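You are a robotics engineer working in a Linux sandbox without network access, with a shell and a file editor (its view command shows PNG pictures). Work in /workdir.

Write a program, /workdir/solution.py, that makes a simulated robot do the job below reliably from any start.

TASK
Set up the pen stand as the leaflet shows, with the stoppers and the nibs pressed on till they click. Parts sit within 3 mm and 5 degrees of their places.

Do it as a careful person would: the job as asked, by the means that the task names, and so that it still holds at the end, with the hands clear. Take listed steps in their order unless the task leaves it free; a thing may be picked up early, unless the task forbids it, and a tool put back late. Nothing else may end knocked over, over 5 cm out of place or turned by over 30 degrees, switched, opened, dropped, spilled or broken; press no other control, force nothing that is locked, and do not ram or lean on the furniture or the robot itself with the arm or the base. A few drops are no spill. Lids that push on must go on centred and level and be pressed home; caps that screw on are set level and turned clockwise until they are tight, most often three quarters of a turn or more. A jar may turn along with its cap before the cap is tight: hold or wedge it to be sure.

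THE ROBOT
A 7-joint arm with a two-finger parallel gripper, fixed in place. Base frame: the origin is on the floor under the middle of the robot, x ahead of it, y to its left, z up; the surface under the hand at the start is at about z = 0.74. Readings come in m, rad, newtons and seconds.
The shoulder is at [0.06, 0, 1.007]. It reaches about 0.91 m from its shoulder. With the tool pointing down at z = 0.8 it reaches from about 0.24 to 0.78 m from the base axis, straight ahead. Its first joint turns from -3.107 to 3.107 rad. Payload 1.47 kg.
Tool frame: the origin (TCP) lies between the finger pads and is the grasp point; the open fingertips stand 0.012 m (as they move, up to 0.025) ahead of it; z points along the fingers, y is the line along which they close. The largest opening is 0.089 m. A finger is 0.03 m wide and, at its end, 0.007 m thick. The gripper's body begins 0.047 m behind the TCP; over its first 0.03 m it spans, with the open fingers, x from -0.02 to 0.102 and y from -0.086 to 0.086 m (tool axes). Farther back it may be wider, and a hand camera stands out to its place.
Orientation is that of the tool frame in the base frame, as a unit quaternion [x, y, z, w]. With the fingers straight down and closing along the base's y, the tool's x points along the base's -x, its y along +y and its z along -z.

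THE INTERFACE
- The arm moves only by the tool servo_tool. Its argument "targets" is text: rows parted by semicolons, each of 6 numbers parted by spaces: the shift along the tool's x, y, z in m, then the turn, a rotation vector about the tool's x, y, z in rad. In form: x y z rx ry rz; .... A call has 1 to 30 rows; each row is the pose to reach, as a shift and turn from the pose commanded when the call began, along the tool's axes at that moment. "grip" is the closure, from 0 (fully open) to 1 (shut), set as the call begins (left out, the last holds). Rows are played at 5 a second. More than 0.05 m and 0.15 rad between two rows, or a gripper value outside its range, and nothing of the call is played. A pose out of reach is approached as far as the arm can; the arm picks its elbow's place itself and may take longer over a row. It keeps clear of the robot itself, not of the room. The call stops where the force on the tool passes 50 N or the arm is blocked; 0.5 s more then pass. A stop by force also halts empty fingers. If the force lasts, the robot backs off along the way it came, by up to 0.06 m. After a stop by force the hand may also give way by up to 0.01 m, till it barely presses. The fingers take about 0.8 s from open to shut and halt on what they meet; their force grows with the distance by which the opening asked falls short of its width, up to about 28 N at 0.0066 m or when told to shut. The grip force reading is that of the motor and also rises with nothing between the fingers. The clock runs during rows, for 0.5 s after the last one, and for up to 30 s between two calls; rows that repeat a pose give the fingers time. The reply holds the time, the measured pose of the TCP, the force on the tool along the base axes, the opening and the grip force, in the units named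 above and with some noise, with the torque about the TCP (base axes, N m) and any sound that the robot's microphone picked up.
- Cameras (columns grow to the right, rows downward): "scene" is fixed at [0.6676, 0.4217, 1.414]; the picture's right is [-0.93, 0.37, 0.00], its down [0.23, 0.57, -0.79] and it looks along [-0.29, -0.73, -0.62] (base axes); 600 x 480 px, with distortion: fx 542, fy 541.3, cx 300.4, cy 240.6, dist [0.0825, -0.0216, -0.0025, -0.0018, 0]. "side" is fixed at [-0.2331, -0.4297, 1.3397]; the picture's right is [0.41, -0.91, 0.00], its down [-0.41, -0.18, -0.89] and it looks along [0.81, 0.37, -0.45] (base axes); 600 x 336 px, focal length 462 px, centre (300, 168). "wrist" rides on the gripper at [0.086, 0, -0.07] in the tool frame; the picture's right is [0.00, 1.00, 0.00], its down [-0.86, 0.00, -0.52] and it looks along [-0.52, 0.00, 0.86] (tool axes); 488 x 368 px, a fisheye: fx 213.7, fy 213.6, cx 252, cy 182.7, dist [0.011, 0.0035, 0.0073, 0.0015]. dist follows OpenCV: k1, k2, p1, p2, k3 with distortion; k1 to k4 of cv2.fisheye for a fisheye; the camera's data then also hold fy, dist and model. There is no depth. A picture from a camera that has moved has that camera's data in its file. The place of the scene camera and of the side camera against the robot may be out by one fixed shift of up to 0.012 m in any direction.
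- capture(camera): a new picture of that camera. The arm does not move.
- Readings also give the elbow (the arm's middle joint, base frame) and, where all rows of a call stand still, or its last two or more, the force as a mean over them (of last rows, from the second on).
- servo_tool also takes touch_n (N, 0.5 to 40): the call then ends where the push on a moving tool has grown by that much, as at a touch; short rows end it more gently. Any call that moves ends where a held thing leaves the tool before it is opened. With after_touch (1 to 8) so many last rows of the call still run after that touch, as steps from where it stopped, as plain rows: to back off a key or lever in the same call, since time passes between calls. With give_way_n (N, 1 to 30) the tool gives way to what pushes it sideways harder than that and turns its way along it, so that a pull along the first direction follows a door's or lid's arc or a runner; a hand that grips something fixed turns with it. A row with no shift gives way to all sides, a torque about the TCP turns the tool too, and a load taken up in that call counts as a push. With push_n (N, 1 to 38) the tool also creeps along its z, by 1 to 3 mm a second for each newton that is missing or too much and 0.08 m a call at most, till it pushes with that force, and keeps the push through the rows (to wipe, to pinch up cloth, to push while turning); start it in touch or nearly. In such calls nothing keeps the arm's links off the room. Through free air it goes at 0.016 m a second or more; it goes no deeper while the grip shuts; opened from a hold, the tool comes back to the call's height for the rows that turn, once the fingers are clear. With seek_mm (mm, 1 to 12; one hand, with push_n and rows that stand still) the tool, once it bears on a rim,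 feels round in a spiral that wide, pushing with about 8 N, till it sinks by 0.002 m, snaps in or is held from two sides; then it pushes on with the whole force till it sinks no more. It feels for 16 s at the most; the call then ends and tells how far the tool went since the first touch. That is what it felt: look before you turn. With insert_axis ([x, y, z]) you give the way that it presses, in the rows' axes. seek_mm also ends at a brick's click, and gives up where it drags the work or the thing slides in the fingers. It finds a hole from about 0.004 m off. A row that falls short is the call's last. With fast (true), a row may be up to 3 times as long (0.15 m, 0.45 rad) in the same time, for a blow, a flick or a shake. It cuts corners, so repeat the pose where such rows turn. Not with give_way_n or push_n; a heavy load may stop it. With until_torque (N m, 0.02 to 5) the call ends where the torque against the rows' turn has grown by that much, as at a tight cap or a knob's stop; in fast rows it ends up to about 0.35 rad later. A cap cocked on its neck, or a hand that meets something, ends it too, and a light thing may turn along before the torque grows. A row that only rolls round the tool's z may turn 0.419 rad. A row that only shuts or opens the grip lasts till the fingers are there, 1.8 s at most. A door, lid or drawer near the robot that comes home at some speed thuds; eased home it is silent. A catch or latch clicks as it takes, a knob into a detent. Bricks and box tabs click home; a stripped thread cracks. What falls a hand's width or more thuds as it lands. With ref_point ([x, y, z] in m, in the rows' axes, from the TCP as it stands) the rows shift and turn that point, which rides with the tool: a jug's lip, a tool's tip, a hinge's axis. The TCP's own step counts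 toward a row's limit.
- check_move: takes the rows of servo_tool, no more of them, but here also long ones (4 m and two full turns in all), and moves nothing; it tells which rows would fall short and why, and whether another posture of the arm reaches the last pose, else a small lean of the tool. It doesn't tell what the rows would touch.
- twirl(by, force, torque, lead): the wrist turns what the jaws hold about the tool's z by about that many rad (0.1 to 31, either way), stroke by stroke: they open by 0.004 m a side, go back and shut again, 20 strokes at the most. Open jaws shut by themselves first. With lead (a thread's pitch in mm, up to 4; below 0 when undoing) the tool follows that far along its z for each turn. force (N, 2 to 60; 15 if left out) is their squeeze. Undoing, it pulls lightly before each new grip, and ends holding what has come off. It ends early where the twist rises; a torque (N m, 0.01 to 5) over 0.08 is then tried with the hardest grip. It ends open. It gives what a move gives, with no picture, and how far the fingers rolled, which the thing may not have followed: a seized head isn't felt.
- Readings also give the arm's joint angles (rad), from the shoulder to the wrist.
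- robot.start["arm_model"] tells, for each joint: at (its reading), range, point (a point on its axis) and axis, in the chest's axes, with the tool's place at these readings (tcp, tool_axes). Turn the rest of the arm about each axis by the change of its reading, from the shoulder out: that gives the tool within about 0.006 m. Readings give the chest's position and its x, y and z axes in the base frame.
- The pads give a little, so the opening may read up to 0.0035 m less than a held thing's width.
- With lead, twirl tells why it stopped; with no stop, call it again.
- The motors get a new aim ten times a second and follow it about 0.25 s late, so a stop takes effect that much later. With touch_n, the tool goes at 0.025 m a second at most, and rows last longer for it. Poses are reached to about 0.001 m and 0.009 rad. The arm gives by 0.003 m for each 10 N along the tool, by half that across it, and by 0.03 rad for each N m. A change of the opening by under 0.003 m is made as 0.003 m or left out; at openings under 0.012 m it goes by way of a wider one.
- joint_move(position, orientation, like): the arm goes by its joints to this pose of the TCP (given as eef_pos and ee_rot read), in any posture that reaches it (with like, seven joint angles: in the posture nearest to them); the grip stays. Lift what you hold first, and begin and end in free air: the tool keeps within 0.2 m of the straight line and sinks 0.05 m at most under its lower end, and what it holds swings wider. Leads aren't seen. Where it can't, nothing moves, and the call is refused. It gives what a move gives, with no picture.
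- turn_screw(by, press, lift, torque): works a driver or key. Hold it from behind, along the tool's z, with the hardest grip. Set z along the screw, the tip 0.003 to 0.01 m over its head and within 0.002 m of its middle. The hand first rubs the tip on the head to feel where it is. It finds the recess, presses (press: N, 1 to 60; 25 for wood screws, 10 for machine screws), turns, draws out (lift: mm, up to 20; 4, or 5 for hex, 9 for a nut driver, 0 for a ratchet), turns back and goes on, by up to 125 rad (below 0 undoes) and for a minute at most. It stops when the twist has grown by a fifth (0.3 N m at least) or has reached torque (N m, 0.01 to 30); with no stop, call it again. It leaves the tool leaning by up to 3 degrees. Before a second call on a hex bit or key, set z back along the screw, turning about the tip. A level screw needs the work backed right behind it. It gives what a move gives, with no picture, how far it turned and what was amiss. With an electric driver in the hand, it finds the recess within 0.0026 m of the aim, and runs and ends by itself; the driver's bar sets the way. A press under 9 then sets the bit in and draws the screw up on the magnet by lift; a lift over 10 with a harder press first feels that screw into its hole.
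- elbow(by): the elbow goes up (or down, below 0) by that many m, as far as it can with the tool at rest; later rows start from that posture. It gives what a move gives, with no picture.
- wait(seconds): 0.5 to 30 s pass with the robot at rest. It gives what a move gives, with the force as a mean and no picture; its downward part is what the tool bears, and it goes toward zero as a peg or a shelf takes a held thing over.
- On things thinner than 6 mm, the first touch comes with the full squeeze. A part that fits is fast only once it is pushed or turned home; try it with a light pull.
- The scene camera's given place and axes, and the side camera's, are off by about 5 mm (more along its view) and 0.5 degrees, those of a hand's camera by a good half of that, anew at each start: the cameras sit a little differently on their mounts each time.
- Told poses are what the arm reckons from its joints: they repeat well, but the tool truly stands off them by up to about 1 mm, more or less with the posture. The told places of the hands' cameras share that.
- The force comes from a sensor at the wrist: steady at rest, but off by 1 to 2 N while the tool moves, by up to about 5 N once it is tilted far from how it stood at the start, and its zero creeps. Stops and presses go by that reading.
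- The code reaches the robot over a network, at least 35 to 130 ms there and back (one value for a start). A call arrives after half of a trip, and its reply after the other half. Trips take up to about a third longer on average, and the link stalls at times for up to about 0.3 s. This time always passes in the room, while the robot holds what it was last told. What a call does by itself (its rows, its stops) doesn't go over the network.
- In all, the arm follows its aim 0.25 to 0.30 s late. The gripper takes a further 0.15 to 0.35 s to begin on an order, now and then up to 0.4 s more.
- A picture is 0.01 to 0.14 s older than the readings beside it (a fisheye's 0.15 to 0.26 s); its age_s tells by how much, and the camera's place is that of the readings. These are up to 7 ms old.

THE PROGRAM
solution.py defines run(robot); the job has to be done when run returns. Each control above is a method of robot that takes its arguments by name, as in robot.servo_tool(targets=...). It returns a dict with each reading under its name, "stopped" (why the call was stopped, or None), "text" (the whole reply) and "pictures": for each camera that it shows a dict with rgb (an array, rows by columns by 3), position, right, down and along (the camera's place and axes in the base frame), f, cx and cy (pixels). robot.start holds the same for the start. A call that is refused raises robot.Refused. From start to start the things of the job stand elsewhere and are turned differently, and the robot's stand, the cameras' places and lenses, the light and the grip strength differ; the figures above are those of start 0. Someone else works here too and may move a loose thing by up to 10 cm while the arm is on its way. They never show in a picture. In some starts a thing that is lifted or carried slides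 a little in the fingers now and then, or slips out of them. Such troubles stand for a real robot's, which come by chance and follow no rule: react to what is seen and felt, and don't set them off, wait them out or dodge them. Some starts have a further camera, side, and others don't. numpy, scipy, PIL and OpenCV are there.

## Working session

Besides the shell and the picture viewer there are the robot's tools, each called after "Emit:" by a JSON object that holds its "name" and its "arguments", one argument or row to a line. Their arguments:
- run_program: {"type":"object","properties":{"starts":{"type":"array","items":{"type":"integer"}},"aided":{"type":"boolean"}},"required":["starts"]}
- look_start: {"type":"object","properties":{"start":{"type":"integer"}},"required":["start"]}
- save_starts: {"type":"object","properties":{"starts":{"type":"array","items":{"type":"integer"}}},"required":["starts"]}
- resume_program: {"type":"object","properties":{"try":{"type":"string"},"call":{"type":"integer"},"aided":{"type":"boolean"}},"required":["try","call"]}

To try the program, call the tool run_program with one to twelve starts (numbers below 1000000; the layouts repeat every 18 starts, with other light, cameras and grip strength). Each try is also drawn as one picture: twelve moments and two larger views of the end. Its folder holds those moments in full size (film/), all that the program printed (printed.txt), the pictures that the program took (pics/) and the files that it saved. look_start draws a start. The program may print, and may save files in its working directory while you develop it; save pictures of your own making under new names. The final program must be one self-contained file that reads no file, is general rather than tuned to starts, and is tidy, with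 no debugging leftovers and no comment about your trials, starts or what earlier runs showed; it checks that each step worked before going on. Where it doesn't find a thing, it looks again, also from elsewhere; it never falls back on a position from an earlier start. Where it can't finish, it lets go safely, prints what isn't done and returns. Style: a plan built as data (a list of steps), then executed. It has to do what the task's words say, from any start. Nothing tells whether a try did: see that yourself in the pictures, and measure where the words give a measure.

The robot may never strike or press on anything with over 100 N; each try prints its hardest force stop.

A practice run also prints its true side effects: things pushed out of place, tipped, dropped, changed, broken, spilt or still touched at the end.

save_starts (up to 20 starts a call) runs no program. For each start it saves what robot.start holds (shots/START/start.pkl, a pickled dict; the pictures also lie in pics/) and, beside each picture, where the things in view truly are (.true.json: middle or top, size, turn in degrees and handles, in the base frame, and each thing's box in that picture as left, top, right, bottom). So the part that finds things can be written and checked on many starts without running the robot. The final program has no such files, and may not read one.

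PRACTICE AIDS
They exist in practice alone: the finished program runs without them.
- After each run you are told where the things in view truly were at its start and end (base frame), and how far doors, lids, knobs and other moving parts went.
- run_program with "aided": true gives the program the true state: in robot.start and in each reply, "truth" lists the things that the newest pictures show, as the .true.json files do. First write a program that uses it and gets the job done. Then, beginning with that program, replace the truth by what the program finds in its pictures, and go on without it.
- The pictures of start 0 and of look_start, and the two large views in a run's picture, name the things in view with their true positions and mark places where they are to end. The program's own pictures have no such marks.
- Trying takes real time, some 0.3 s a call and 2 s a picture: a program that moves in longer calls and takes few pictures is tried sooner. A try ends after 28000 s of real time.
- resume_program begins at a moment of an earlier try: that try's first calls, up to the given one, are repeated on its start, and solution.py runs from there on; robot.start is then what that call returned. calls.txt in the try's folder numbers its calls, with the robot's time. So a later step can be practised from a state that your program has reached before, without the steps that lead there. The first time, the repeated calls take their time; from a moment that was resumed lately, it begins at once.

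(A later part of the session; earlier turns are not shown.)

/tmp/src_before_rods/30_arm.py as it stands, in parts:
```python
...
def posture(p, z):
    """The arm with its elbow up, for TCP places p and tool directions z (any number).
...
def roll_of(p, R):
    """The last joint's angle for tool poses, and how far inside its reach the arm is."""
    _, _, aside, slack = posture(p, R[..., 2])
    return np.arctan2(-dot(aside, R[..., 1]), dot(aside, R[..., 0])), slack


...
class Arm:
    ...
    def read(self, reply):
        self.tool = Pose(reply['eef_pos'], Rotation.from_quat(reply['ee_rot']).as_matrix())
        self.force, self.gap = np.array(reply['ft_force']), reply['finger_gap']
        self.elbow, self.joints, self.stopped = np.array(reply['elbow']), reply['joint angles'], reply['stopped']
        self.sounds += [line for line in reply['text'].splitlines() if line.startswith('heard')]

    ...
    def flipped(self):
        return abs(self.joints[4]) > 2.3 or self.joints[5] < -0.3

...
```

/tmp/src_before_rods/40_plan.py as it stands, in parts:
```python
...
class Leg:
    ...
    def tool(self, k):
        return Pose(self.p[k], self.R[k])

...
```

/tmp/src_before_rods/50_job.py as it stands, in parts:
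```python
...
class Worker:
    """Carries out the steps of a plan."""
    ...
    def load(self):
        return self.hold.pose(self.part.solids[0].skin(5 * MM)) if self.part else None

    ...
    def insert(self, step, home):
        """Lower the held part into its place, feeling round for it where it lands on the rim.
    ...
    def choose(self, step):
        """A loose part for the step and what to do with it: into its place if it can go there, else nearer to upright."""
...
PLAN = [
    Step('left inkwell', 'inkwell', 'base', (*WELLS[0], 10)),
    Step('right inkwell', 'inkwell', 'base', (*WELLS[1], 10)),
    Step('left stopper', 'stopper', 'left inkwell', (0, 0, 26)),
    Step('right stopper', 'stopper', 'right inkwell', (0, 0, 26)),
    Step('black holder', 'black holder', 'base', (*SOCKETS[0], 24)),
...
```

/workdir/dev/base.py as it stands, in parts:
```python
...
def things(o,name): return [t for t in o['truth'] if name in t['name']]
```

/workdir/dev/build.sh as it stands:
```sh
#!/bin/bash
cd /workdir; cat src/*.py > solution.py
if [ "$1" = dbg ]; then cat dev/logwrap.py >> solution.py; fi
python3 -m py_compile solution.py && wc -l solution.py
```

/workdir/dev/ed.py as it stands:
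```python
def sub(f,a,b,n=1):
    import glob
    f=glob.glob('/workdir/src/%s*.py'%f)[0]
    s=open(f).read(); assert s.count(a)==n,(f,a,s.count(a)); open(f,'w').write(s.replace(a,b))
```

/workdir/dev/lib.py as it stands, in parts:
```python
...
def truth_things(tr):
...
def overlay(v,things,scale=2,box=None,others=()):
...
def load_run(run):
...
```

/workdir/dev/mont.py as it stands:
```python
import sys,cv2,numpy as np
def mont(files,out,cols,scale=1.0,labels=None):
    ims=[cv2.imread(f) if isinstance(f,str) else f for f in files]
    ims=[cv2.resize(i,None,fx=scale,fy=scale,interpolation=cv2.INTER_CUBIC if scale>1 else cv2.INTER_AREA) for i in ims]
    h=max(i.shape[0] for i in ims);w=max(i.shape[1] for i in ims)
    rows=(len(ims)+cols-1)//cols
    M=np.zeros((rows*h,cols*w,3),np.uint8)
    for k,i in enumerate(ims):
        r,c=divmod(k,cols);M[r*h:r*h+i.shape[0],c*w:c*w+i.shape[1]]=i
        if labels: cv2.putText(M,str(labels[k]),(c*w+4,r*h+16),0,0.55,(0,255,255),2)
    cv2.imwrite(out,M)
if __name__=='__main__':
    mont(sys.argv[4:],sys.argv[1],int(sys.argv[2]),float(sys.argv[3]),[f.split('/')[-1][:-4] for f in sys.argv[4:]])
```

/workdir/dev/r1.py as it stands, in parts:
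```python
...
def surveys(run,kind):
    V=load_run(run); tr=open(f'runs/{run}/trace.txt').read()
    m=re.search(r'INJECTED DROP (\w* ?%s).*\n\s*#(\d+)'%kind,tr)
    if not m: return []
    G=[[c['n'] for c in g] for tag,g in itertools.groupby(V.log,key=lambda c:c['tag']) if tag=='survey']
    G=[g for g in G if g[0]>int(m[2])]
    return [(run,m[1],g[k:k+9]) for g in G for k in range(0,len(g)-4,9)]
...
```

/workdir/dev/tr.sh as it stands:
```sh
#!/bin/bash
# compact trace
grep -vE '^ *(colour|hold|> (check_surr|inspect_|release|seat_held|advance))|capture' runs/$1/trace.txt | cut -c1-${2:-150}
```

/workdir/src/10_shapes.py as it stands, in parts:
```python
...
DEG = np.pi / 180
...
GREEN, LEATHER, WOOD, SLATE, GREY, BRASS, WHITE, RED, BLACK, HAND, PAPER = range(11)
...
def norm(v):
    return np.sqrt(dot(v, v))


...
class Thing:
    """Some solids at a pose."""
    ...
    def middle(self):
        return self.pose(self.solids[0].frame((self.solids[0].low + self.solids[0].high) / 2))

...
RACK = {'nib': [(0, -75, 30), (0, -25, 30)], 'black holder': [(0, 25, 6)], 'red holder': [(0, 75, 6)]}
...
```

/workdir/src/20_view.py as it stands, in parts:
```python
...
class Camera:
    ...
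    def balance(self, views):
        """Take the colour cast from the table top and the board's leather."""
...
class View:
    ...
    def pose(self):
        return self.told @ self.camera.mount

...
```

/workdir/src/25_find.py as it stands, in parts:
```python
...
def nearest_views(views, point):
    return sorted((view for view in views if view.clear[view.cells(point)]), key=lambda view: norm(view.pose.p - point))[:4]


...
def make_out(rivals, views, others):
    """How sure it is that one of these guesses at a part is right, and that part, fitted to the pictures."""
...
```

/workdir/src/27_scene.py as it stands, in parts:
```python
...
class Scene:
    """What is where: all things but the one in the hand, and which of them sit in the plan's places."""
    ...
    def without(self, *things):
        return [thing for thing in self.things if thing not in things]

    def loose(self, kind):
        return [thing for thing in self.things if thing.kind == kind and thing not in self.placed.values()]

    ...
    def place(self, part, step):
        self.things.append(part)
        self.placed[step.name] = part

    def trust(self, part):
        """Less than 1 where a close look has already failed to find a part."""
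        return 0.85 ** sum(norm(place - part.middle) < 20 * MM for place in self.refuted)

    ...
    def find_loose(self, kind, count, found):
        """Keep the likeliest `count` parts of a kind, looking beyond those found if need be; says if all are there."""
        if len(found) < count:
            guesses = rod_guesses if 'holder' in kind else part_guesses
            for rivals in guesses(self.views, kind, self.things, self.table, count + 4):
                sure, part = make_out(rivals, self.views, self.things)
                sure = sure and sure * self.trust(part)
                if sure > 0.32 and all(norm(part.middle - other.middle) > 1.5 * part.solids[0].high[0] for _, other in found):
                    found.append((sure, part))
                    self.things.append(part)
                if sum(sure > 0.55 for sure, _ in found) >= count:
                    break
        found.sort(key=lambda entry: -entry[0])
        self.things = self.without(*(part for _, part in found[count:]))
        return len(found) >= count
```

```bash
cd /workdir; python3 - <<'E'
import sys; sys.path.insert(0,'dev')
from ed import sub
s=open('src/27_scene.py').read()
a=s.index('        if len(found) < count:'); 
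s=s[:a]+'''        guesses = rod_guesses if 'holder' in kind else part_guesses
        for rivals in guesses(self.views, kind, self.things, self.table, count + 4) if len(found) < count else ():
            sure, part = make_out(rivals, self.views, self.things)
            sure = sure and sure * self.trust(part)
            if sure > 0.32 and count == 1:
                found.append((sure, part))
            elif sure > 0.32 and all(norm(part.middle - other.middle) > 1.5 * part.solids[0].high[0] for _, other in found):
                found.append((sure, part))
                self.things.append(part)
            if sum(sure > 0.55 for sure, _ in found) >= count:
                break
        parts = [part for _, part in sorted(found, key=lambda entry: -entry[0])]
        self.things = self.without(*parts) + parts[:count]
        return len(found) >= count
'''
open('src/27_scene.py','w').write(s)
E
cat > dev/r4.py <<'E'
# planner on the real scenes after an injected drop
from r1 import *
def job(a):
    run,kind,g=a; V=load_run(run); V.cam.balance([V[g[0]]]); views=[V[k] for k in g[:5]]; S=Scene(PLAN,views)
    W=Worker.__new__(Worker); W.scene=S; t0=time.time(); out=f'{run} #{g[0]} '; kind=kind.strip()
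    T=[t.truth for v in views for t in truth_things(v.truth) if t.kind==kind and t.truth['tilt']>10]
    if T: out+='true %s t%d '%(T[0]['centre'],T[0]['tilt'])
    S.things=[t for t in S.things if not(t.kind==kind and t.standing and t not in S.placed.values())]
    step=next((s for s in PLAN if s.kind==kind and s.name not in S.placed and s.on in S.placed),None)
    if not step or not S.loose(kind): return out+'none',None
    first=Thing(kind,S.loose(kind)[0].pose); out+='%s t%.0f: '%(first.middle.round(3),first.pose.tilt/DEG)
    im=np.hstack([cv2.resize(overlay(v,[first],3,(first.middle,50),S.without(*S.loose(kind))),(280,280)) for v in nearest_views(views,first.middle)[:1]])
    for k in range(4):
        try: part,T,seat=W.choose(step)
        except Trouble as e: out+=' FAIL '; break
        out+='%d>%d(%d,%d;w%.0f;%.0f) '%(part.pose.tilt/DEG+.5,T.goal.tilt/DEG+.5,180-T.pick.tilt/DEG+.5,180-T.place.tilt/DEG+.5,T.hold.width*1e3,T.cost)
        part.pose=T.place@T.hold.pose
        if seat: break
    return out+'%.0fs'%(time.time()-t0),im
if __name__=='__main__':
    from multiprocessing import Pool
    jobs=[j for r in sorted(glob.glob(f'runs/{sys.argv[1]}*/shots.pkl')) for kind in sys.argv[4:] for j in surveys(r.split('/')[1],kind)[:int(sys.argv[3])]]; ims=[]
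    for l,im in Pool(2).imap(job,jobs):
        print(l,flush=True)
        if im is not None: ims.append(im)
    while len(ims)%5: ims.append(ims[0]*0)
    cv2.imwrite('/tmp/a.png',np.vstack([np.hstack(ims[k:k+5]) for k in range(0,len(ims),5)]))
E
export OMP_NUM_THREADS=1 OPENBLAS_NUM_THREADS=1; python3 dev/r4.py 021 5 1 holder nib
```

```text
021_start102 #193 true [0.621, 0.142, 0.78] t89 [0.621 0.141 0.779] t89: 89>0(36,54;w12;17) 4s
021_start102 #287 true [0.537, 0.114, 0.754] t90 [0.529 0.114 0.754] t90:  FAIL 8s
021_start90 #166 true [0.511, -0.137, 0.773] t73 [ 0.511 -0.137  0.772] t74: 74>0(32,42;w10;11) 4s
021_start91 #168 none
021_start91 #259 true [0.584, 0.186, 0.754] t90 [0.585 0.186 0.754] t90: 90>0(0,90;w8;25) 5s
021_start93 #130 true [0.53, 0.233, 0.78] t89 [0.53  0.233 0.779] t89: 89>0(41,48;w12;12) 3s
021_start93 #284 true [0.523, 0.183, 0.779] t108 [0.523 0.183 0.778] t90:  FAIL 12s
021_start95 #161 true [0.819, 0.194, 0.746] t89 [0.819 0.194 0.745] t89:  FAIL 4s
021_start95 #298 true [0.649, 0.332, 0.778] t90 [0.649 0.332 0.778] t90:  FAIL 10s
021_start99 #166 true [0.636, -0.064, 0.767] t112 [ 0.636 -0.065  0.766] t111: 111>0(51,60;w11;15) 0s
021_start99 #332 true [0.607, 0.021, 0.784] t90 [0.607 0.021 0.784] t90: 90>0(8,84;w8;24) 9s
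```

View /tmp/a.png

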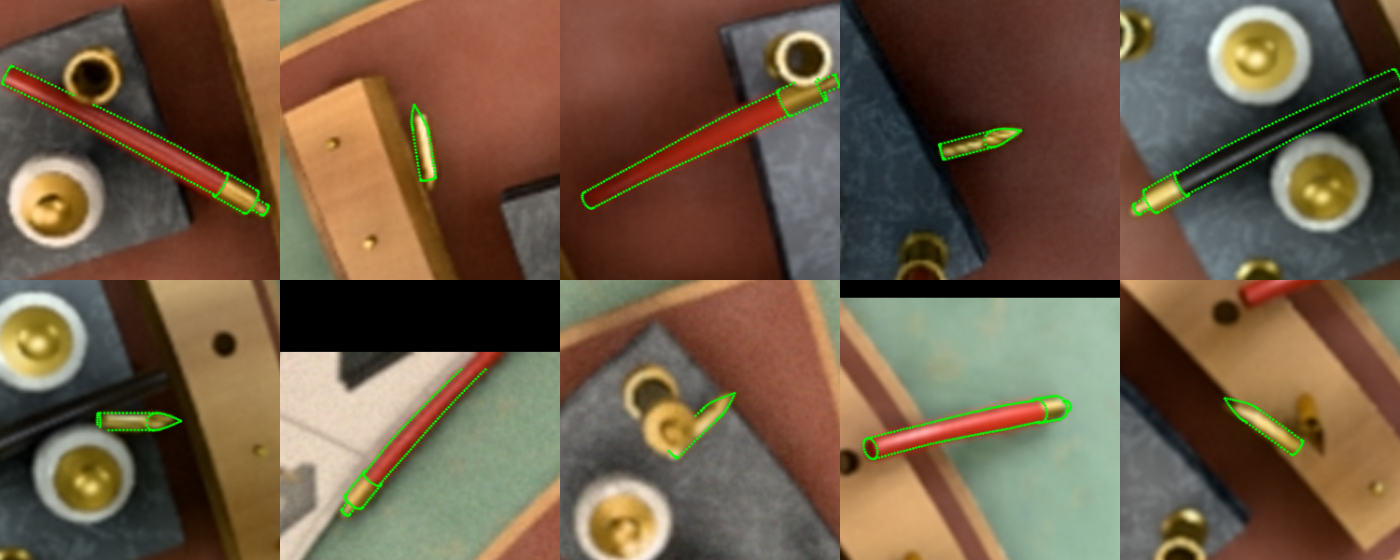

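```bash
cd /workdir; python3 - <<'E'
import sys; sys.path.insert(0,'dev')
from ed import sub
sub('50','''        self.part, self.hold, self.lay = None, None, False
        self.pressed, self.refuted = set(), []''','''        self.part, self.hold = None, None
        self.pressed, self.unsteady, self.refuted = set(), set(), []''')
sub('50','''            kind, self.part, self.fresh = self.part.kind, None, False
''','''            kind, self.part, self.fresh = self.part.kind, None, False
            self.unsteady.add(kind)
''')
sub('50',"swings = self.lay and self.part.kind != 'stopper'","swings = self.lay and self.part.kind != 'stopper' or self.part.kind in self.unsteady & set(RACK)")
sub('50',"self.part, self.hold = None, None\n","self.part, self.hold, self.lay = None, None, False\n")
E
sed -i 's/self.unsteady/self.dropped/g' src/50_job.py; dev/build.sh dbg
```

```text
1888 solution.py
```

Emit:
{"name": "run_program", "arguments": {
  "starts": [108,111,113,116,117,120],
  "aided": true
}}

```text
start 108: the program ran to its end; ended at 818 s after 363 calls; force stops 0; side effects: none; picture: runs/022_start108/film.png
truly, at the start (base frame, m): slate stand base middle [0.592, -0.115, 0.779], turned 132.0 degrees; china inkwell middle [0.717, -0.08, 0.766], turned 95.0 degrees; black pen holder middle [0.453, -0.23, 0.82], turned 48.0 degrees; china inkwell middle [0.427, -0.035, 0.766], turned 60.0 degrees; red pen holder middle [0.49, -0.263, 0.82], turned 48.0 degrees; brass stopper middle [0.573, -0.245, 0.764], turned -41.0 degrees; gilt nib middle [0.379, -0.163, 0.799], turned -132.0 degrees; brass stopper middle [0.504, 0.003, 0.764], turned 4.0 degrees; gilt nib middle [0.416, -0.196, 0.799], turned -132.0 degrees; brown desk board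 middle [0.528, -0.102, 0.745], turned -132.0 degrees; nib block middle [0.434, -0.213, 0.768], turned -132.0 degrees
truly, at the end (base frame, m): slate stand base middle [0.592, -0.115, 0.779], turned 132.0 degrees; china inkwell middle [0.624, -0.126, 0.776], turned 89.0 degrees; black pen holder middle [0.604, -0.19, 0.839], turned -62.0 degrees; china inkwell middle [0.584, -0.082, 0.776], turned 58.0 degrees; red pen holder middle [0.527, -0.087, 0.838], turned 67.0 degrees; brass stopper middle [0.624, -0.126, 0.8], turned -28.0 degrees; gilt nib middle [0.379, -0.162, 0.799], turned -132.0 degrees; brass stopper middle [0.584, -0.082, 0.8], turned 7.0 degrees; gilt nib middle [0.527, -0.087, 0.913], turned 133.0 degrees; brown desk board middle [0.528, -0.102, 0.745], turned -132.0 degrees; nib block middle [0.434, -0.213, 0.768], turned -132.0 degrees
Looking again: the black holder is no longer between the fingers
Looking again: the black holder is no longer between the fingers
Looking again: the black holder is not seen in its place
Looking again: no black holder is in sight
Looking again: no black holder is in sight
Not done: black holder, left nib

start 111: the program ran to its end; ended at 12 s after 11 calls; force stops 0; side effects: none; picture: runs/022_start111/film.png
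truly, at the start (base frame, m): slate stand base middle [0.535, 0.233, 0.779], turned 7.0 degrees; china inkwell middle [0.382, 0.254, 0.766], turned -73.0 degrees; black pen holder middle [0.55, 0.141, 0.82], turned 100.0 degrees; china inkwell middle [0.483, 0.408, 0.766], turned -45.0 degrees; red pen holder middle [0.599, 0.15, 0.82], turned 100.0 degrees; brass stopper middle [0.395, 0.186, 0.764], turned -90.0 degrees; gilt nib middle [0.452, 0.124, 0.799], turned -80.0 degrees; brass stopper middle [0.426, 0.328, 0.764], turned -28.0 degrees; gilt nib middle [0.501, 0.133, 0.799], turned -80.0 degrees; nib block middle [0.525, 0.137, 0.768], turned -80.0 degrees; brown desk board middle [0.496, 0.279, 0.745], turned -80.0 degrees; clear pane middle [0.505, -0.395, 0.777], turned -90.0 degrees
truly, at the end (base frame, m): slate stand base middle [0.535, 0.233, 0.779], turned 7.0 degrees; china inkwell middle [0.382, 0.254, 0.766], turned -73.0 degrees; black pen holder middle [0.55, 0.141, 0.82], turned 100.0 degrees; china inkwell middle [0.483, 0.408, 0.766], turned -45.0 degrees; red pen holder middle [0.599, 0.15, 0.82], turned 100.0 degrees; brass stopper middle [0.395, 0.186, 0.764], turned -90.0 degrees; gilt nib middle [0.452, 0.124, 0.799], turned -80.0 degrees; brass stopper middle [0.426, 0.328, 0.764], turned -28.0 degrees; gilt nib middle [0.501, 0.133, 0.799], turned -80.0 degrees; nib block middle [0.525, 0.137, 0.768], turned -80.0 degrees
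Looking again: the arm stopped: it fell short of its aim
While backing off: the arm stopped: it fell short of its aim
Looking again: the arm stopped: it fell short of its aim
While backing off: the arm stopped: it fell short of its aim
Looking again: the arm stopped: it fell short of its aim
While backing off: the arm stopped: it fell short of its aim
Looking again: the arm stopped: it fell short of its aim
While backing off: the arm stopped: it fell short of its aim
Looking again: the arm stopped: it fell short of its aim
While backing off: the arm stopped: it fell short of its aim
While withdrawing: the arm stopped: it fell short of its aim
Not done: left inkwell, right inkwell, left stopper, right stopper, black holder, red holder, left nib, right nib

start 113: the program ran to its end; ended at 614 s after 318 calls; force stops 0; side effects: none; picture: runs/022_start113/film.png
truly, at the start (base frame, m): slate stand base middle [0.633, 0.28, 0.779], turned -62.0 degrees; china inkwell middle [0.491, 0.19, 0.766], turned 170.0 degrees; black pen holder middle [0.658, 0.051, 0.82], turned 97.0 degrees; china inkwell middle [0.497, 0.315, 0.766], turned 55.0 degrees; red pen holder middle [0.707, 0.057, 0.82], turned 97.0 degrees; brass stopper middle [0.506, 0.039, 0.764], turned 5.0 degrees; gilt nib middle [0.558, 0.04, 0.799], turned -83.0 degrees; brass stopper middle [0.557, 0.139, 0.764], turned -101.0 degrees; gilt nib middle [0.608, 0.046, 0.799], turned -83.0 degrees; brown desk board middle [0.611, 0.192, 0.745], turned -83.0 degrees; nib block middle [0.633, 0.048, 0.768], turned -83.0 degrees
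truly, at the end (base frame, m): slate stand base middle [0.633, 0.28, 0.779], turned -62.0 degrees; china inkwell middle [0.633, 0.246, 0.776], turned 138.0 degrees; black pen holder middle [0.63, 0.351, 0.838], turned -74.0 degrees; china inkwell middle [0.605, 0.299, 0.776], turned 49.0 degrees; red pen holder middle [0.69, 0.237, 0.838], turned 112.0 degrees; brass stopper middle [0.633, 0.246, 0.8], turned 24.0 degrees; gilt nib middle [0.63, 0.351, 0.913], turned -62.0 degrees; brass stopper middle [0.605, 0.299, 0.8], turned -85.0 degrees; gilt nib middle [0.69, 0.237, 0.913], turned 33.0 degrees; nib block middle [0.633, 0.048, 0.768], turned -83.0 degrees; brown desk board middle [0.611, 0.192, 0.745], turned -83.0 degrees
Looking again: the black holder is no longer between the fingers
Looking again: the nib is no longer between the fingers
Looking again: the right nib is not seen in its place
The pen stand is set up.

start 116: the program ran to its end; ended at 1084 s after 448 calls; force stops 0; side effects: ps pen0 on the floor; picture: runs/022_start116/film.png
truly, at the start (base frame, m): slate stand base middle [0.611, 0.213, 0.779], turned -91.0 degrees; china inkwell middle [0.59, 0.338, 0.766], turned 166.0 degrees; black pen holder middle [0.604, 0.068, 0.82], turned 89.0 degrees; china inkwell middle [0.687, 0.346, 0.766], turned -174.0 degrees; red pen holder middle [0.654, 0.067, 0.82], turned 89.0 degrees; brass stopper middle [0.416, 0.359, 0.751], turned 24.0 degrees; gilt nib middle [0.504, 0.07, 0.799], turned -91.0 degrees; brass stopper middle [0.475, 0.155, 0.764], turned -19.0 degrees; gilt nib middle [0.554, 0.069, 0.799], turned -91.0 degrees; brown desk board middle [0.576, 0.214, 0.745], turned -91.0 degrees; nib block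 middle [0.579, 0.069, 0.768], turned -91.0 degrees
truly, at the end (base frame, m): slate stand base middle [0.611, 0.213, 0.779], turned -91.0 degrees; china inkwell middle [0.595, 0.243, 0.776], turned 156.0 degrees; black pen holder middle [0.025, -0.309, 0.006], turned 114.0 degrees; china inkwell middle [0.594, 0.183, 0.776], turned 62.0 degrees; red pen holder middle [0.639, 0.149, 0.838], turned 99.0 degrees; brass stopper middle [0.594, 0.183, 0.8], turned 85.0 degrees; gilt nib middle [0.639, 0.149, 0.913], turned -91.0 degrees; brass stopper middle [0.595, 0.243, 0.8], turned -23.0 degrees; gilt nib middle [0.551, 0.064, 0.799], turned -94.0 degrees; nib block middle [0.579, 0.068, 0.768], turned -91.0 degrees; brown desk board middle [0.576, 0.214, 0.745], turned -91.0 degrees
Looking again: the stopper is not where it was
Looking again: the black holder is no longer between the fingers
Looking again: no black holder is in sight
Looking again: no black holder is in sight
Looking again: no black holder is in sight
Looking again: no black holder is in sight
Looking again: the nib is no longer between the fingers
Looking again: the nib is not where it was
Not done: black holder, left nib

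start 117: the program ran to its end; ended at 729 s after 347 calls; force stops 0; side effects: none; picture: runs/022_start117/film.png
truly, at the start (base frame, m): slate stand base middle [0.652, 0.112, 0.779], turned -179.0 degrees; china inkwell middle [0.446, 0.227, 0.76], turned 105.0 degrees; black pen holder middle [0.653, 0.002, 0.82], turned 92.0 degrees; china inkwell middle [0.598, 0.316, 0.766], turned 18.0 degrees; red pen holder middle [0.703, 0.004, 0.82], turned 92.0 degrees; brass stopper middle [0.502, 0.142, 0.764], turned -51.0 degrees; gilt nib middle [0.553, 0.0, 0.799], turned -88.0 degrees; brass stopper middle [0.621, 0.235, 0.764], turned 27.0 degrees; gilt nib middle [0.603, 0.001, 0.799], turned -88.0 degrees; clear pane middle [0.605, -0.495, 0.777], turned -90.0 degrees
truly, at the end (base frame, m): slate stand base middle [0.652, 0.111, 0.779], turned -180.0 degrees; china inkwell middle [0.622, 0.127, 0.776], turned -166.0 degrees; black pen holder middle [0.769, 0.049, 0.746], turned -173.0 degrees; china inkwell middle [0.682, 0.127, 0.776], turned -2.0 degrees; red pen holder middle [0.589, 0.08, 0.838], turned 100.0 degrees; brass stopper middle [0.622, 0.127, 0.8], turned -62.0 degrees; gilt nib middle [0.589, 0.08, 0.913], turned 179.0 degrees; brass stopper middle [0.682, 0.127, 0.8], turned 13.0 degrees; gilt nib middle [0.591, 0.029, 0.768], turned 160.0 degrees; nib block middle [0.628, 0.002, 0.768], turned -88.0 degrees; brown desk board middle [0.618, 0.146, 0.745], turned -88.0 degrees
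Looking again: the black holder is no longer between the fingers
Looking again: the black holder is not seen in its place
Looking again: there is no clear way for the hand
Looking again: there is no clear way for the hand
Looking again: no black holder can be reached
Looking again: the nib is no longer between the fingers
Not done: black holder, left nib

start 120: the program ran to its end; ended at 662 s after 351 calls; force stops 0; side effects: none; picture: runs/022_start120/film.png
truly, at the start (base frame, m): slate stand base middle [0.639, 0.213, 0.779], turned -100.0 degrees; china inkwell middle [0.641, 0.377, 0.766], turned -96.0 degrees; black pen holder middle [0.609, 0.071, 0.82], turned 80.0 degrees; china inkwell middle [0.745, 0.342, 0.766], turned 174.0 degrees; red pen holder middle [0.658, 0.062, 0.82], turned 80.0 degrees; brass stopper middle [0.459, 0.375, 0.752], turned -75.0 degrees; gilt nib middle [0.51, 0.088, 0.799], turned -100.0 degrees; brass stopper middle [0.511, 0.163, 0.764], turned 104.0 degrees; gilt nib middle [0.559, 0.079, 0.799], turned -100.0 degrees; clear pane middle [0.605, -0.395, 0.777], turned -90.0 degrees; clear pane middle [0.647, -0.395, 0.777], turned -90.0 degrees; clear pane middle [0.689, -0.395, 0.777], turned -90.0 degrees; nib block middle [0.584, 0.075, 0.768], turned -100.0 degrees; backing board middle [0.73, -0.395, 0.777], turned -90.0 degrees; slotted pane stand middle [0.708, -0.395, 0.748], turned -90.0 degrees
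truly, at the end (base frame, m): slate stand base middle [0.639, 0.213, 0.779], turned -100.0 degrees; china inkwell middle [0.628, 0.244, 0.776], turned -100.0 degrees; black pen holder middle [0.679, 0.271, 0.838], turned 100.0 degrees; china inkwell middle [0.617, 0.186, 0.776], turned -156.0 degrees; red pen holder middle [0.657, 0.145, 0.838], turned 110.0 degrees; brass stopper middle [0.617, 0.186, 0.8], turned -126.0 degrees; gilt nib middle [0.657, 0.145, 0.913], turned 10.0 degrees; brass stopper middle [0.628, 0.244, 0.8], turned 105.0 degrees; gilt nib middle [0.679, 0.271, 0.913], turned -100.0 degrees; nib block middle [0.584, 0.075, 0.768], turned -100.0 degrees; brown desk board middle [0.604, 0.219, 0.745], turned -100.0 degrees
Looking again: the inkwell is no longer between the fingers
Looking again: the red holder is no longer between the fingers
Looking again: the nib is no longer between the fingers
The pen stand is set up.
```

```bash
cd /workdir; head -30 runs/022_start111/trace.txt | cut -c1-200; cat runs/022_start111/calls.txt | head -5 | cut -c1-400; ls runs/022_start111 runs/022_start111/pics
```

```text
/workdir/runs/022_start111
> survey 0 cpu0
 #1 t3 r30  (441.4 -15.9 1069.8) lean0 j(-0.4 -1.3 2.7 -3.1) F(-0.1 -0.2 0.1) gap88.8 gf0  
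 !  the arm stopped: it fell short of its aim
> recover  cpu2
 #2 t5 r6  (441.2 -16.3 1102.8) lean0 j(-0.4 -1.3 2.7 -3.1) F(-0.2 -0.3 0.0) gap88.8 gf0  
> survey 1 cpu3
 #3 t6 r30  (441.2 -16.4 1102.5) lean0 j(-0.4 -1.3 2.7 -3.1) F(-0.2 -0.4 0.0) gap88.8 gf0  
 !  the arm stopped: it fell short of its aim
> recover  cpu4
 #4 t6 r6  (441.2 -16.4 1102.6) lean0 j(-0.4 -1.3 2.7 -3.1) F(-0.1 -0.4 0.0) gap88.8 gf0  
> survey 2 cpu5
 #5 t7 r30  (441.2 -16.4 1102.6) lean0 j(-0.4 -1.3 2.7 -3.1) F(-0.1 -0.2 0.0) gap88.8 gf0  
 !  the arm stopped: it fell short of its aim
> recover  cpu6
 #6 t8 r6  (441.2 -16.4 1102.6) lean0 j(-0.4 -1.3 2.7 -3.1) F(-0.1 -0.4 0.0) gap88.8 gf0  
> survey 3 cpu6
 #7 t9 r30  (441.2 -16.4 1102.6) lean0 j(-0.4 -1.3 2.7 -3.1) F(0.1 -0.3 0.0) gap88.8 gf0  
 !  the arm stopped: it fell short of its aim
> recover  cpu7
 #8 t10 r6  (441.2 -16.4 1102.6) lean0 j(-0.4 -1.3 2.7 -3.1) F(0.0 -0.3 -0.1) gap88.8 gf0  
> survey 4 cpu8
 #9 t11 r30  (441.2 -16.4 1102.6) lean0 j(-0.4 -1.3 2.7 -3.1) F(-0.2 -0.3 -0.1) gap88.8 gf0  
 !  the arm stopped: it fell short of its aim
> recover  cpu9
 #10 t11 r6  (441.2 -16.4 1102.6) lean0 j(-0.4 -1.3 2.7 -3.1) F(-0.2 -0.3 -0.1) gap88.8 gf0  
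> finish  cpu9
 #11 t12 r30  (441.2 -16.4 1102.6) lean0 j(-0.4 -1.3 2.7 -3.1) F(-0.1 -0.3 -0.1) gap88.8 gf0  
end cpu10 calls 11
1 3.2 s servo_tool
2 4.7 s servo_tool
3 5.5 s servo_tool
4 6.4 s servo_tool
5 7.2 s servo_tool
runs/022_start111:
calls.txt
film
film.png
pics
printed.txt
shots.pkl
solution.py
trace.txt

runs/022_start111/pics:
000_scene.json
000_scene.png
000_side.json
000_side.png
000_wrist.json
000_wrist.png
```

View /workdir/runs/022_start111/film.png

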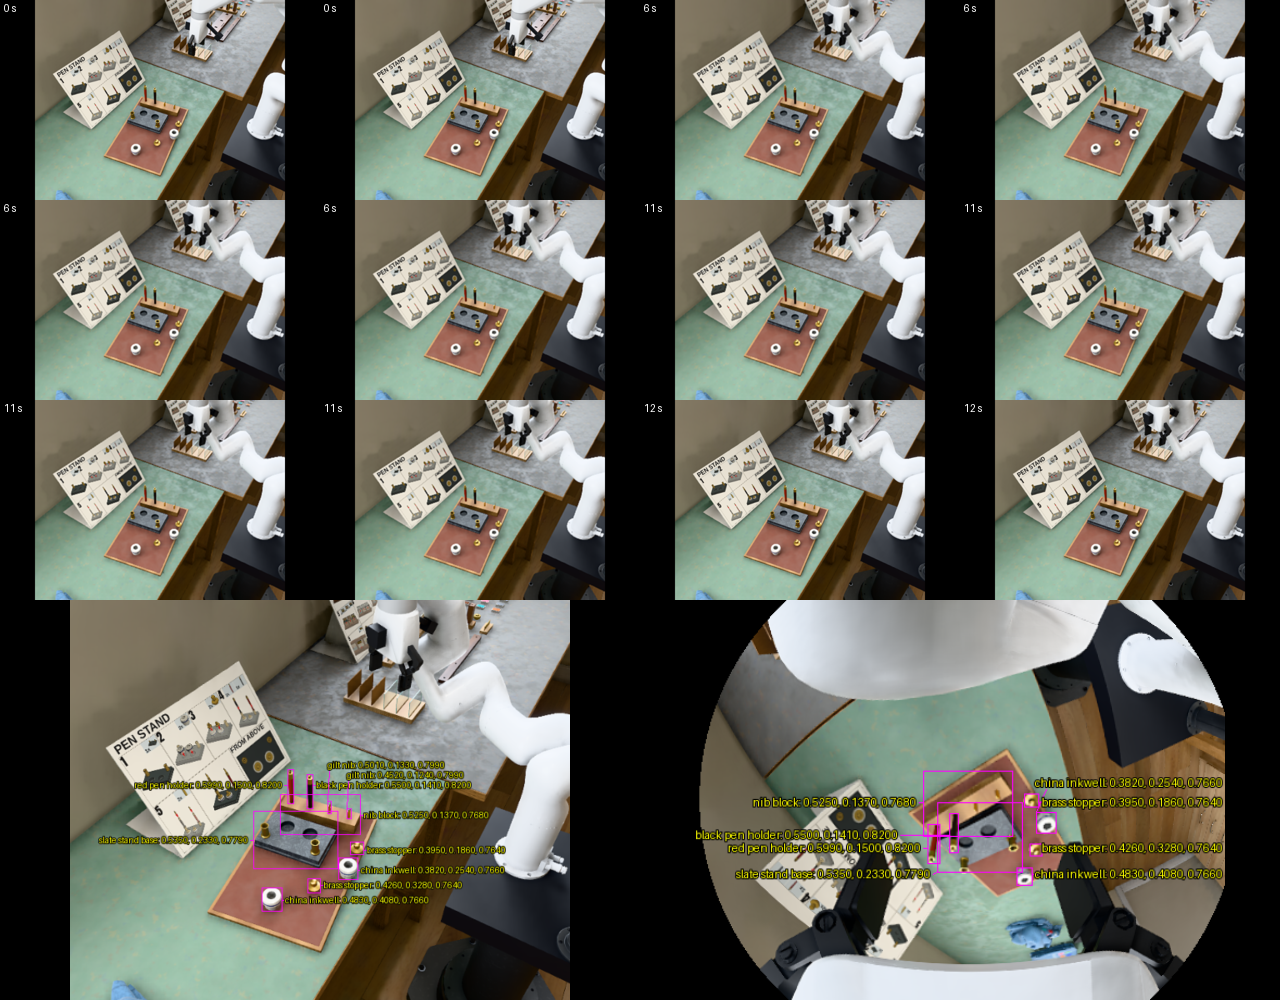

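Emit:
{"name": "save_starts", "arguments": {
  "starts": [111,121,122,123,124,125,126,127,128,129,130,131,132,133,134,135,136,137,138,139]
}}

```text
shots/111: start.pkl, pics/000_scene.true.json, pics/000_wrist.true.json, pics/000_side.true.json
shots/121: start.pkl, pics/000_scene.true.json, pics/000_wrist.true.json, pics/000_side.true.json
shots/122: start.pkl, pics/000_scene.true.json, pics/000_wrist.true.json, pics/000_side.true.json
shots/123: start.pkl, pics/000_scene.true.json, pics/000_wrist.true.json, pics/000_side.true.json
shots/124: start.pkl, pics/000_scene.true.json, pics/000_wrist.true.json, pics/000_side.true.json
shots/125: start.pkl, pics/000_scene.true.json, pics/000_wrist.true.json, pics/000_side.true.json
shots/126: start.pkl, pics/000_scene.true.json, pics/000_wrist.true.json, pics/000_side.true.json
shots/127: start.pkl, pics/000_scene.true.json, pics/000_wrist.true.json, pics/000_side.true.json
shots/128: start.pkl, pics/000_scene.true.json, pics/000_wrist.true.json, pics/000_side.true.json
shots/129: start.pkl, pics/000_scene.true.json, pics/000_wrist.true.json, pics/000_side.true.json
shots/130: start.pkl, pics/000_scene.true.json, pics/000_wrist.true.json, pics/000_side.true.json
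shots/131: start.pkl, pics/000_scene.true.json, pics/000_wrist.true.json, pics/000_side.true.json
shots/132: start.pkl, pics/000_scene.true.json, pics/000_wrist.true.json, pics/000_side.true.json
shots/133: start.pkl, pics/000_scene.true.json, pics/000_wrist.true.json, pics/000_side.true.json
shots/134: start.pkl, pics/000_scene.true.json, pics/000_wrist.true.json, pics/000_side.true.json
shots/135: start.pkl, pics/000_scene.true.json, pics/000_wrist.true.json, pics/000_side.true.json
shots/136: start.pkl, pics/000_scene.true.json, pics/000_wrist.true.json, pics/000_side.true.json
shots/137: start.pkl, pics/000_scene.true.json, pics/000_wrist.true.json, pics/000_side.true.json
shots/138: start.pkl, pics/000_scene.true.json, pics/000_wrist.true.json, pics/000_side.true.json
shots/139: start.pkl, pics/000_scene.true.json, pics/000_wrist.true.json, pics/000_side.true.json
```

```bash
cd /workdir; python3 - <<'E'
import sys; sys.path.insert(0,'dev')
from lib import *
for f in sorted(glob.glob('shots/*/start.pkl'),key=lambda f:int(f.split('/')[1])):
    s=pickle.load(open(f,'rb')); R=Rotation.from_quat(s['ee_rot']).as_matrix(); p=np.array(s['eef_pos'])
    print(f.split('/')[1],p.round(2),np.round(s['joint angles'],1),'roll%.1f'%roll_of(p,R)[0],'elb%.2f'%norm(np.array(s['elbow'])-posture(p,R[:,2])[0]))
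E
```

```text
0 [ 0.2  -0.4   1.09] [-1.2 -0.2 -0.   1.9 -0.   1.4  1.9] roll1.9 elb0.00
1 [0.25 0.33 1.06] [ 1.  -0.3 -0.   2.1 -0.   1.4 -2.1] roll-2.1 elb0.00
2 [0.39 0.04 1.07] [ 1.4 -0.9 -0.8  2.1 -0.6  1.7 -2.4] roll-3.0 elb0.23
3 [0.35 0.36 1.02] [ 0.9 -0.   0.   1.9  0.   1.2 -2.3] roll-2.3 elb0.00
4 [ 0.45 -0.11  1.05] [-0.7 -0.3  0.4  2.1  0.1  1.3  2.8] roll2.9 elb0.03
5 [0.45 0.26 1.05] [ 0.6 -0.   0.   1.8  0.   1.3 -2.5] roll-2.5 elb0.00
6 [ 0.31 -0.38  1.06] [-1.  -0.1 -0.   1.9 -0.   1.4  2.2] roll2.1 elb0.00
7 [0.45 0.11 1.  ] [ 1.  -0.3 -0.7  2.2 -0.2  1.2 -2.7] roll-2.9 elb0.06
8 [0.48 0.09 1.  ] [ 1.7 -0.6 -1.2  2.1 -0.5  1.3 -2.5] roll-2.9 elb0.15
9 [0.37 0.14 1.1 ] [ 1.2 -0.6 -0.5  2.1 -0.3  1.6 -2.4] roll-2.7 elb0.11
10 [0.3  0.41 1.08] [ 1.  -0.   0.   1.7  0.   1.4 -2.1] roll-2.1 elb0.00
11 [0.41 0.21 1.03] [ 0.9 -0.2 -0.4  2.1 -0.1  1.3 -2.5] roll-2.6 elb0.03
12 [0.37 0.11 1.1 ] [ 1.3 -0.7 -0.6  2.1 -0.4  1.6 -2.4] roll-2.8 elb0.14
13 [0.46 0.06 1.01] [ 0.9 -0.3 -0.7  2.2 -0.2  1.2 -2.8] roll-3.0 elb0.06
14 [0.41 0.22 1.08] [ 0.9 -0.2 -0.3  2.  -0.1  1.4 -2.5] roll-2.6 elb0.03
15 [0.46 0.02 1.  ] [ 1.2 -0.5 -1.   2.2 -0.4  1.3 -2.7] roll-3.1 elb0.12
16 [0.39 0.12 1.09] [ 1.  -0.5 -0.5  2.1 -0.3  1.5 -2.5] roll-2.8 elb0.09
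17 [ 0.4  -0.05  1.07] [-1.4 -0.8  0.8  2.1  0.6  1.6  2.4] roll3.0 elb0.21
111 [ 0.44 -0.04  1.04] [ 1.3 -0.9 -1.   2.1 -0.7  1.6 -2.6] roll3.0 elb0.23
121 [0.27 0.31 1.03] [ 1.  -0.3  0.   2.2  0.   1.3 -2.2] roll-2.2 elb0.00
122 [ 0.4  -0.23  1.08] [-0.7 -0.2  0.1  2.   0.   1.4  2.5] roll2.6 elb0.01
123 [0.27 0.33 1.08] [ 1.  -0.3  0.   2.   0.   1.4 -2.1] roll-2.1 elb0.00
124 [ 0.45 -0.18  1.05] [-0.8 -0.2  0.3  2.   0.1  1.3  2.7] roll2.7 elb0.02
125 [0.37 0.06 1.1 ] [ 1.2 -0.8 -0.7  2.1 -0.4  1.6 -2.5] roll-2.9 elb0.17
126 [ 0.45 -0.28  1.  ] [-0.6  0.  -0.1  1.9  0.   1.2  2.5] roll2.5 elb0.00
127 [0.36 0.14 1.1 ] [ 1.1 -0.6 -0.5  2.1 -0.3  1.6 -2.4] roll-2.7 elb0.10
128 [ 0.39 -0.06  1.06] [ 1.1 -0.9 -0.8  2.2 -0.6  1.7 -2.7] roll3.0 elb0.24
129 [0.34 0.34 1.03] [ 0.9 -0.1  0.   2.   0.   1.3 -2.3] roll-2.3 elb0.00
130 [ 0.41 -0.16  1.04] [-0.7 -0.3  0.2  2.2  0.1  1.3  2.7] roll2.7 elb0.02
131 [ 0.39 -0.25  1.1 ] [-0.7 -0.2  0.   1.9  0.   1.5  2.5] roll2.5 elb0.00
132 [ 0.37 -0.19  1.08] [-0.6 -0.4  0.1  2.1  0.   1.4  2.6] roll2.6 elb0.01
133 [0.43 0.1  1.1 ] [ 1.5 -0.6 -0.9  2.  -0.5  1.6 -2.4] roll-2.9 elb0.17
134 [0.38 0.08 1.1 ] [ 1.4 -0.8 -0.7  2.1 -0.5  1.7 -2.3] roll-2.9 elb0.19
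135 [ 0.43 -0.01  1.01] [ 1.4 -0.9 -1.   2.2 -0.7  1.5 -2.5] roll3.1 elb0.24
136 [ 0.45 -0.28  1.01] [-0.6  0.  -0.1  1.9  0.   1.2  2.5] roll2.5 elb0.00
137 [0.39 0.23 1.05] [ 0.9 -0.3 -0.2  2.1 -0.1  1.3 -2.5] roll-2.5 elb0.02
138 [ 0.43 -0.03  1.07] [ 1.3 -0.8 -0.9  2.1 -0.6  1.6 -2.6] roll3.1 elb0.22
139 [0.4  0.21 1.09] [ 1.  -0.3 -0.4  2.  -0.1  1.4 -2.5] roll-2.6 elb0.03
```

```bash
cd /workdir; python3 - <<'E'
import sys; sys.path.insert(0,'dev')
from ed import sub
sub('30','''    def flipped(self):
        return abs(self.joints[4]) > 2.3 or self.joints[5] < -0.3

    def unflip(self):''','''    def twisted(self):
        """The arm is not in the posture that the paths are planned for."""
        roll = roll_of(self.tool.p, self.tool.R)[0]
        return abs(self.joints[4]) > 2.3 or self.joints[5] < -0.3 or abs(self.joints[6] - roll) > 2.2

    def untwist(self):''')
sub('50','''        if self.arm.flipped:
            self.arm.unflip()''','''        if self.arm.twisted:
            self.arm.untwist()''')
E
cat dev/around.sh; show(){ awk "/INJECTED DROP $2/{f=1} f" runs/$1/trace.txt | grep -v "capture\|confirm 0... e\|colour\|^ *#.* r[0-9]*  (" | cut -c1-170 | grep -v "^ \(board\|base\|block\|leaflet\|inkwell\|stopper\)" | head -$3; }; show 022_start108 black 90
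```

```text
#!/bin/bash
# lines before the k-th trouble
dev/tr.sh $1 ${4:-150} > /tmp/tr.txt; n=$(grep -n '^> recover' /tmp/tr.txt | sed -n "${2}p" | cut -d: -f1); sed -n "$((n>$3?n-$3:1)),${n}p" /tmp/tr.txt | grep -vE '^  +! '
   INJECTED DROP black holder (453.6 -229.6 943.5)
   #122 t192 r4 grip=0.728 (485.2 -220.5 957.6) lean1 j(-0.2 0.0 1.1 0.0) F(0.5 -0.4 0.0) gap24.1 gf0  
   #123 t193 r1 grip=1 (484.5 -220.7 957.4) lean1 j(-0.2 0.0 1.1 0.0) F(0.0 -0.1 -0.1) gap0.0 gf22  
   !  the black holder is no longer between the fingers
  !  the black holder is no longer between the fingers
 !  the black holder is no longer between the fingers
> recover  cpu181
 #124 t194 r1 grip=0.775 (484.5 -220.7 957.4) lean1 j(-0.2 0.0 1.1 0.0) F(0.0 -0.1 0.0) gap20.0 gf0  
> survey 1 cpu182
 #129 t207 r1 grip=0 (449.5 99.6 1070.4) lean0 j(-0.1 -0.0 1.4 -2.7) F(0.2 0.0 -0.1) gap88.4 gf0  
 mount (0.5 1.4 3.7) (-0.38 0.15 -0.27) placed ['base', 'left inkwell', 'right inkwell', 'left stopper', 'right stopper'] complete True
 black holder@(534.7 -232.4 755.4) t89.2 h-56 [err(0.7 -0.4 -0.6) t89 y33]
 red holder@(489.8 -263.0 820.5) t0.0 h-132 [err(-0.2 0.0 0.5) t0 y48]
 nib@(378.7 -163.0 799.0) t0.0 h-132 [err(-0.3 -0.0 0.0) t0 y-132]
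 nib@(415.8 -196.7 799.0) t0.0 h-132 [err(-0.2 -0.7 0.0) t0 y-132]
> advance black holder cpu207
 > choose black holder cpu207
  = black holder@(534.7 -232.4 755.4) t89.2 h-56 [err(0.7 -0.4 -0.6) t89 y33] T(cost 12.5 pick (566.6 -280.8 773.8)t151 place (610.9 -199.7 896.8)t120 goal (613.2 -182.3 
 > take black holder@(534.7 -232.4 755.4) t89.2 h-56 [err(0.7 -0.4 -0.6) t89 y33] T(cost 12.5 pick (566.6 -280.8 773.8)t151 place (610.9 -199.7 896.8)t120 goal (613.2 -18
  #138 t234 r1 grip=0.728 (516.0 -31.6 965.1) lean0 j(-0.2 -0.0 1.1 2.4) F(0.1 -0.1 -0.3) gap23.7 gf0  
  refit 0.91 moved(-0.0 0.5 0.0) black holder@(534.4 -232.0 755.4) t89.2 h-56 [err(0.4 -0.0 -0.6) t89 y33]
  confirm 0.80 
  > check_surroundings  cpu217
  #144 t252 r7 touch_n=4 (566.7 -279.9 774.2) lean29 j(-0.0 0.2 1.6 -2.8) F(-0.4 -1.4 1.5) gap23.7 gf0  
  #145 t254 r1 grip=1 (566.7 -279.9 774.3) lean29 j(-0.0 0.2 1.6 -2.8) F(-0.3 -1.4 1.6) gap12.0 gf28  
  !  the black holder is no longer between the fingers
 !  the black holder is no longer between the fingers
> recover  cpu221
 #147 t256 r1 grip=0.775 (566.3 -280.0 809.1) lean29 j(-0.0 0.2 1.6 -2.8) F(-0.3 -1.4 1.3) gap20.0 gf0  
> survey 2 cpu222
 #151 t265 r1 grip=0 (449.6 100.6 1069.4) lean0 j(0.3 0.1 1.4 -2.8) F(0.1 -0.4 -0.2) gap88.8 gf0  
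 mount (0.6 1.8 3.7) (-0.32 0.13 -0.21) placed ['base', 'left inkwell', 'right inkwell', 'left stopper', 'right stopper'] complete True
 black holder@(534.7 -232.0 755.3) t89.2 h-56 [err(-0.3 0.0 -0.7) t89 y33]
 red holder@(489.5 -263.0 820.5) t0.0 h-132 [err(-0.5 0.0 0.5) t0 y48]
 nib@(378.5 -163.0 799.0) t0.0 h-132 [err(-0.5 -0.0 0.0) t0 y-132]
 nib@(415.5 -196.6 799.0) t0.0 h-132 [err(-0.5 -0.6 0.0) t0 y-132]
> advance black holder cpu244
 > choose black holder cpu244
  = black holder@(534.7 -232.0 755.3) t89.2 h-56 [err(-0.3 0.0 -0.7) t89 y33] T(cost 12.5 pick (566.4 -278.9 771.7)t151 place (608.4 -167.4 895.5)t120 goal (612.9 -182.2 
 > take black holder@(534.7 -232.0 755.3) t89.2 h-56 [err(-0.3 0.0 -0.7) t89 y33] T(cost 12.5 pick (566.4 -278.9 771.7)t151 place (608.4 -167.4 895.5)t120 goal (612.9 -18
  #160 t292 r1 grip=0.728 (526.7 -63.6 965.1) lean0 j(-0.0 -0.0 1.1 2.4) F(0.0 -0.4 -0.2) gap24.4 gf0  
  refit 0.78 moved(0.6 -0.4 0.0) black holder@(535.3 -232.4 755.4) t89.2 h-56 [err(0.3 -0.4 -0.6) t89 y33]
  confirm 0.70 
  > check_surroundings  cpu254
  #165 t309 r6 touch_n=4 (568.1 -280.2 772.0) lean29 j(0.2 0.1 1.6 -2.7) F(-0.3 -1.6 1.4) gap24.4 gf0  
  #166 t310 r1 grip=1 (568.1 -280.0 772.0) lean29 j(0.2 0.1 1.6 -2.7) F(-0.5 -1.6 1.6) gap12.3 gf28  
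  > inspect_hold  cpu258
   refit 0.78 moved(1.0 -1.0 -19.7) black holder@(536.0 -232.4 789.7) t81.4 h-56 [err(-0.0 0.6 4.7) t80 y28]
   hold (87.5 0.0 91.4) (-0.791 0.001 -0.612) black holder@(536.0 -232.4 789.7) t81.4 h-56 [err(-0.0 0.6 4.7) t80 y28]
  = True
  hold (87.5 0.0 91.4) (-0.791 0.001 -0.612) black holder@(536.0 -232.4 789.7) t81.4 h-56 [err(-0.0 0.6 4.7) t80 y28]
> advance black holder cpu259
 > seat_held black holder (621.6 -165.6 899.2)t128 cpu259
  > line_up black holder (621.6 -165.6 899.2)t128 cpu259
   > inspect_hold  cpu265
    refit 0.83 moved(0.1 -0.1 -0.5) black holder@(613.2 -182.3 894.0) t0.7 h-62 [err(2.2 5.7 -0.0) t4 y-62]
    hold (87.9 0.2 91.7) (-0.796 0.001 -0.605) black holder@(613.2 -182.3 894.0) t0.7 h-62 [err(2.2 5.7 -0.0) t4 y-62]
   > inspect_carrier black holder  cpu266
    refit 0.92 moved(0.2 0.9 0.0) base@(592.3 -113.8 753.1) t0.0 h132
   > check_surroundings  cpu266
   #172 t323 r3 touch_n=4 (622.8 -163.5 945.9) lean53 j(-0.1 -0.7 1.7 -1.0) F(-0.6 -1.6 -1.2) gap12.0 gf28  
   > inspect_hold  cpu267
    refit 0.82 moved(-0.1 0.1 0.1) black holder@(613.3 -181.2 885.0) t0.2 h-63 [err(2.3 4.8 -1.0) t4 y-63]
    hold (87.8 0.0 91.7) (-0.798 -0.000 -0.602) black holder@(613.3 -181.2 885.0) t0.2 h-63 [err(2.3 4.8 -1.0) t4 y-63]
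   > inspect_carrier black holder  cpu268
   = (622.7 -163.5 899.4)t127
  > insert black holder (622.7 -163.5 899.4)t127 cpu268
   #175 t327 r19 touch_n=4 (622.7 -163.8 932.7) lean53 j(-0.1 -0.7 1.7 -1.0) F(-0.4 -1.8 -0.6) gap12.0 gf28 stopped in row 7: the force on the tool changed by as much as 
   #180 t333 r18 touch_n=4 (624.5 -160.5 932.6) lean53 j(-0.1 -0.7 1.7 -1.0) F(-0.6 -1.7 -0.7) gap12.0 gf28 stopped in row 6: the force on the tool changed by as much as 
   #184 t338 r18 touch_n=4 (621.6 -166.2 932.5) lean53 j(-0.1 -0.7 1.6 -1.0) F(-0.5 -1.7 -0.7) gap12.0 gf28 stopped in row 6: the force on the tool changed by as much as 
   #189 t344 r18 touch_n=4 (621.3 -161.0 932.6) lean53 j(-0.1 -0.7 1.7 -1.0) F(-0.6 -1.6 -0.6) gap12.0 gf28 stopped in row 6: the force on the tool changed by as much as 
   #194 t350 r18 touch_n=4 (626.2 -164.0 932.5) lean53 j(-0.1 -0.7 1.7 -1.0) F(-0.7 -1.7 -0.6) gap12.0 gf28 stopped in row 6: the force on the tool changed by as much as 
   #199 t356 r18 touch_n=4 (618.8 -163.1 932.8) lean53 j(-0.1 -0.7 1.6 -1.0) F(-0.6 -1.8 -0.4) gap12.3 gf28 stopped in row 6: the force on the tool changed by as much as 
   #202 t360 r18 touch_n=4 (624.6 -166.9 932.6) lean53 j(-0.1 -0.7 1.7 -1.0) F(-0.6 -1.6 -0.3) gap12.3 gf28 stopped in row 6: the force on the tool changed by as much as 
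   #207 t366 r18 touch_n=4 (622.9 -157.9 932.5) lean53 j(-0.1 -0.7 1.7 -1.0) F(-0.6 -1.7 -0.6) gap12.3 gf28 stopped in row 6: the force on the tool changed by as much as 
   #210 t370 r18 touch_n=4 (628.2 -160.4 932.1) lean53 j(-0.1 -0.7 1.7 -1.0) F(-0.6 -1.6 -0.7) gap12.3 gf28 stopped in row 6: the force on the tool changed by as much as 
   #213 t376 r18 touch_n=4 (617.6 -167.5 898.4) lean53 j(-0.1 -0.7 1.6 -0.9) F(-0.8 -1.8 -0.3) gap12.3 gf28 stopped in row 18: the force on the tool changed by as much as
  > release  cpu308
   #214 t378 r1 grip=0.728 (617.6 -167.5 898.3) lean53 j(-0.1 -0.7 1.6 -0.9) F(-0.7 -1.5 -1.1) gap24.1 gf0  
   = black holder@(608.4 -185.5 837.6) t0.1 h-62 [err(-2.6 0.5 -48.4) t4 y-63]
  > check_seated black holder black holder@(608.4 -185.5 837.6) t0.1 h-62 [err(-2.6 0.5 -48.4) t4 y-63] cpu310
   refit 0.41 moved(-0.0 -0.0 -0.0) black holder@(613.2 -181.9 838.6) t0.4 h-62 [err(9.2 8.1 -0.4) t5 y-62]
   confirm 0.25 
   !  the black holder is not seen in its place
  !  the black holder is not seen in its place
 !  the black holder is not seen in its place
> recover  cpu311
> survey 3 cpu312
 #220 t391 r1 grip=0 (450.6 100.2 1070.9) lean0 j(0.1 0.0 1.4 -2.7) F(-0.2 -0.3 0.0) gap88.8 gf0  
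 #232 t429 relbow by=0.2 (624.2 -221.2 964.9) lean0 j(-0.5 0.2 1.3 1.5) F(-0.2 -0.2 0.0) gap88.8 gf0  
```

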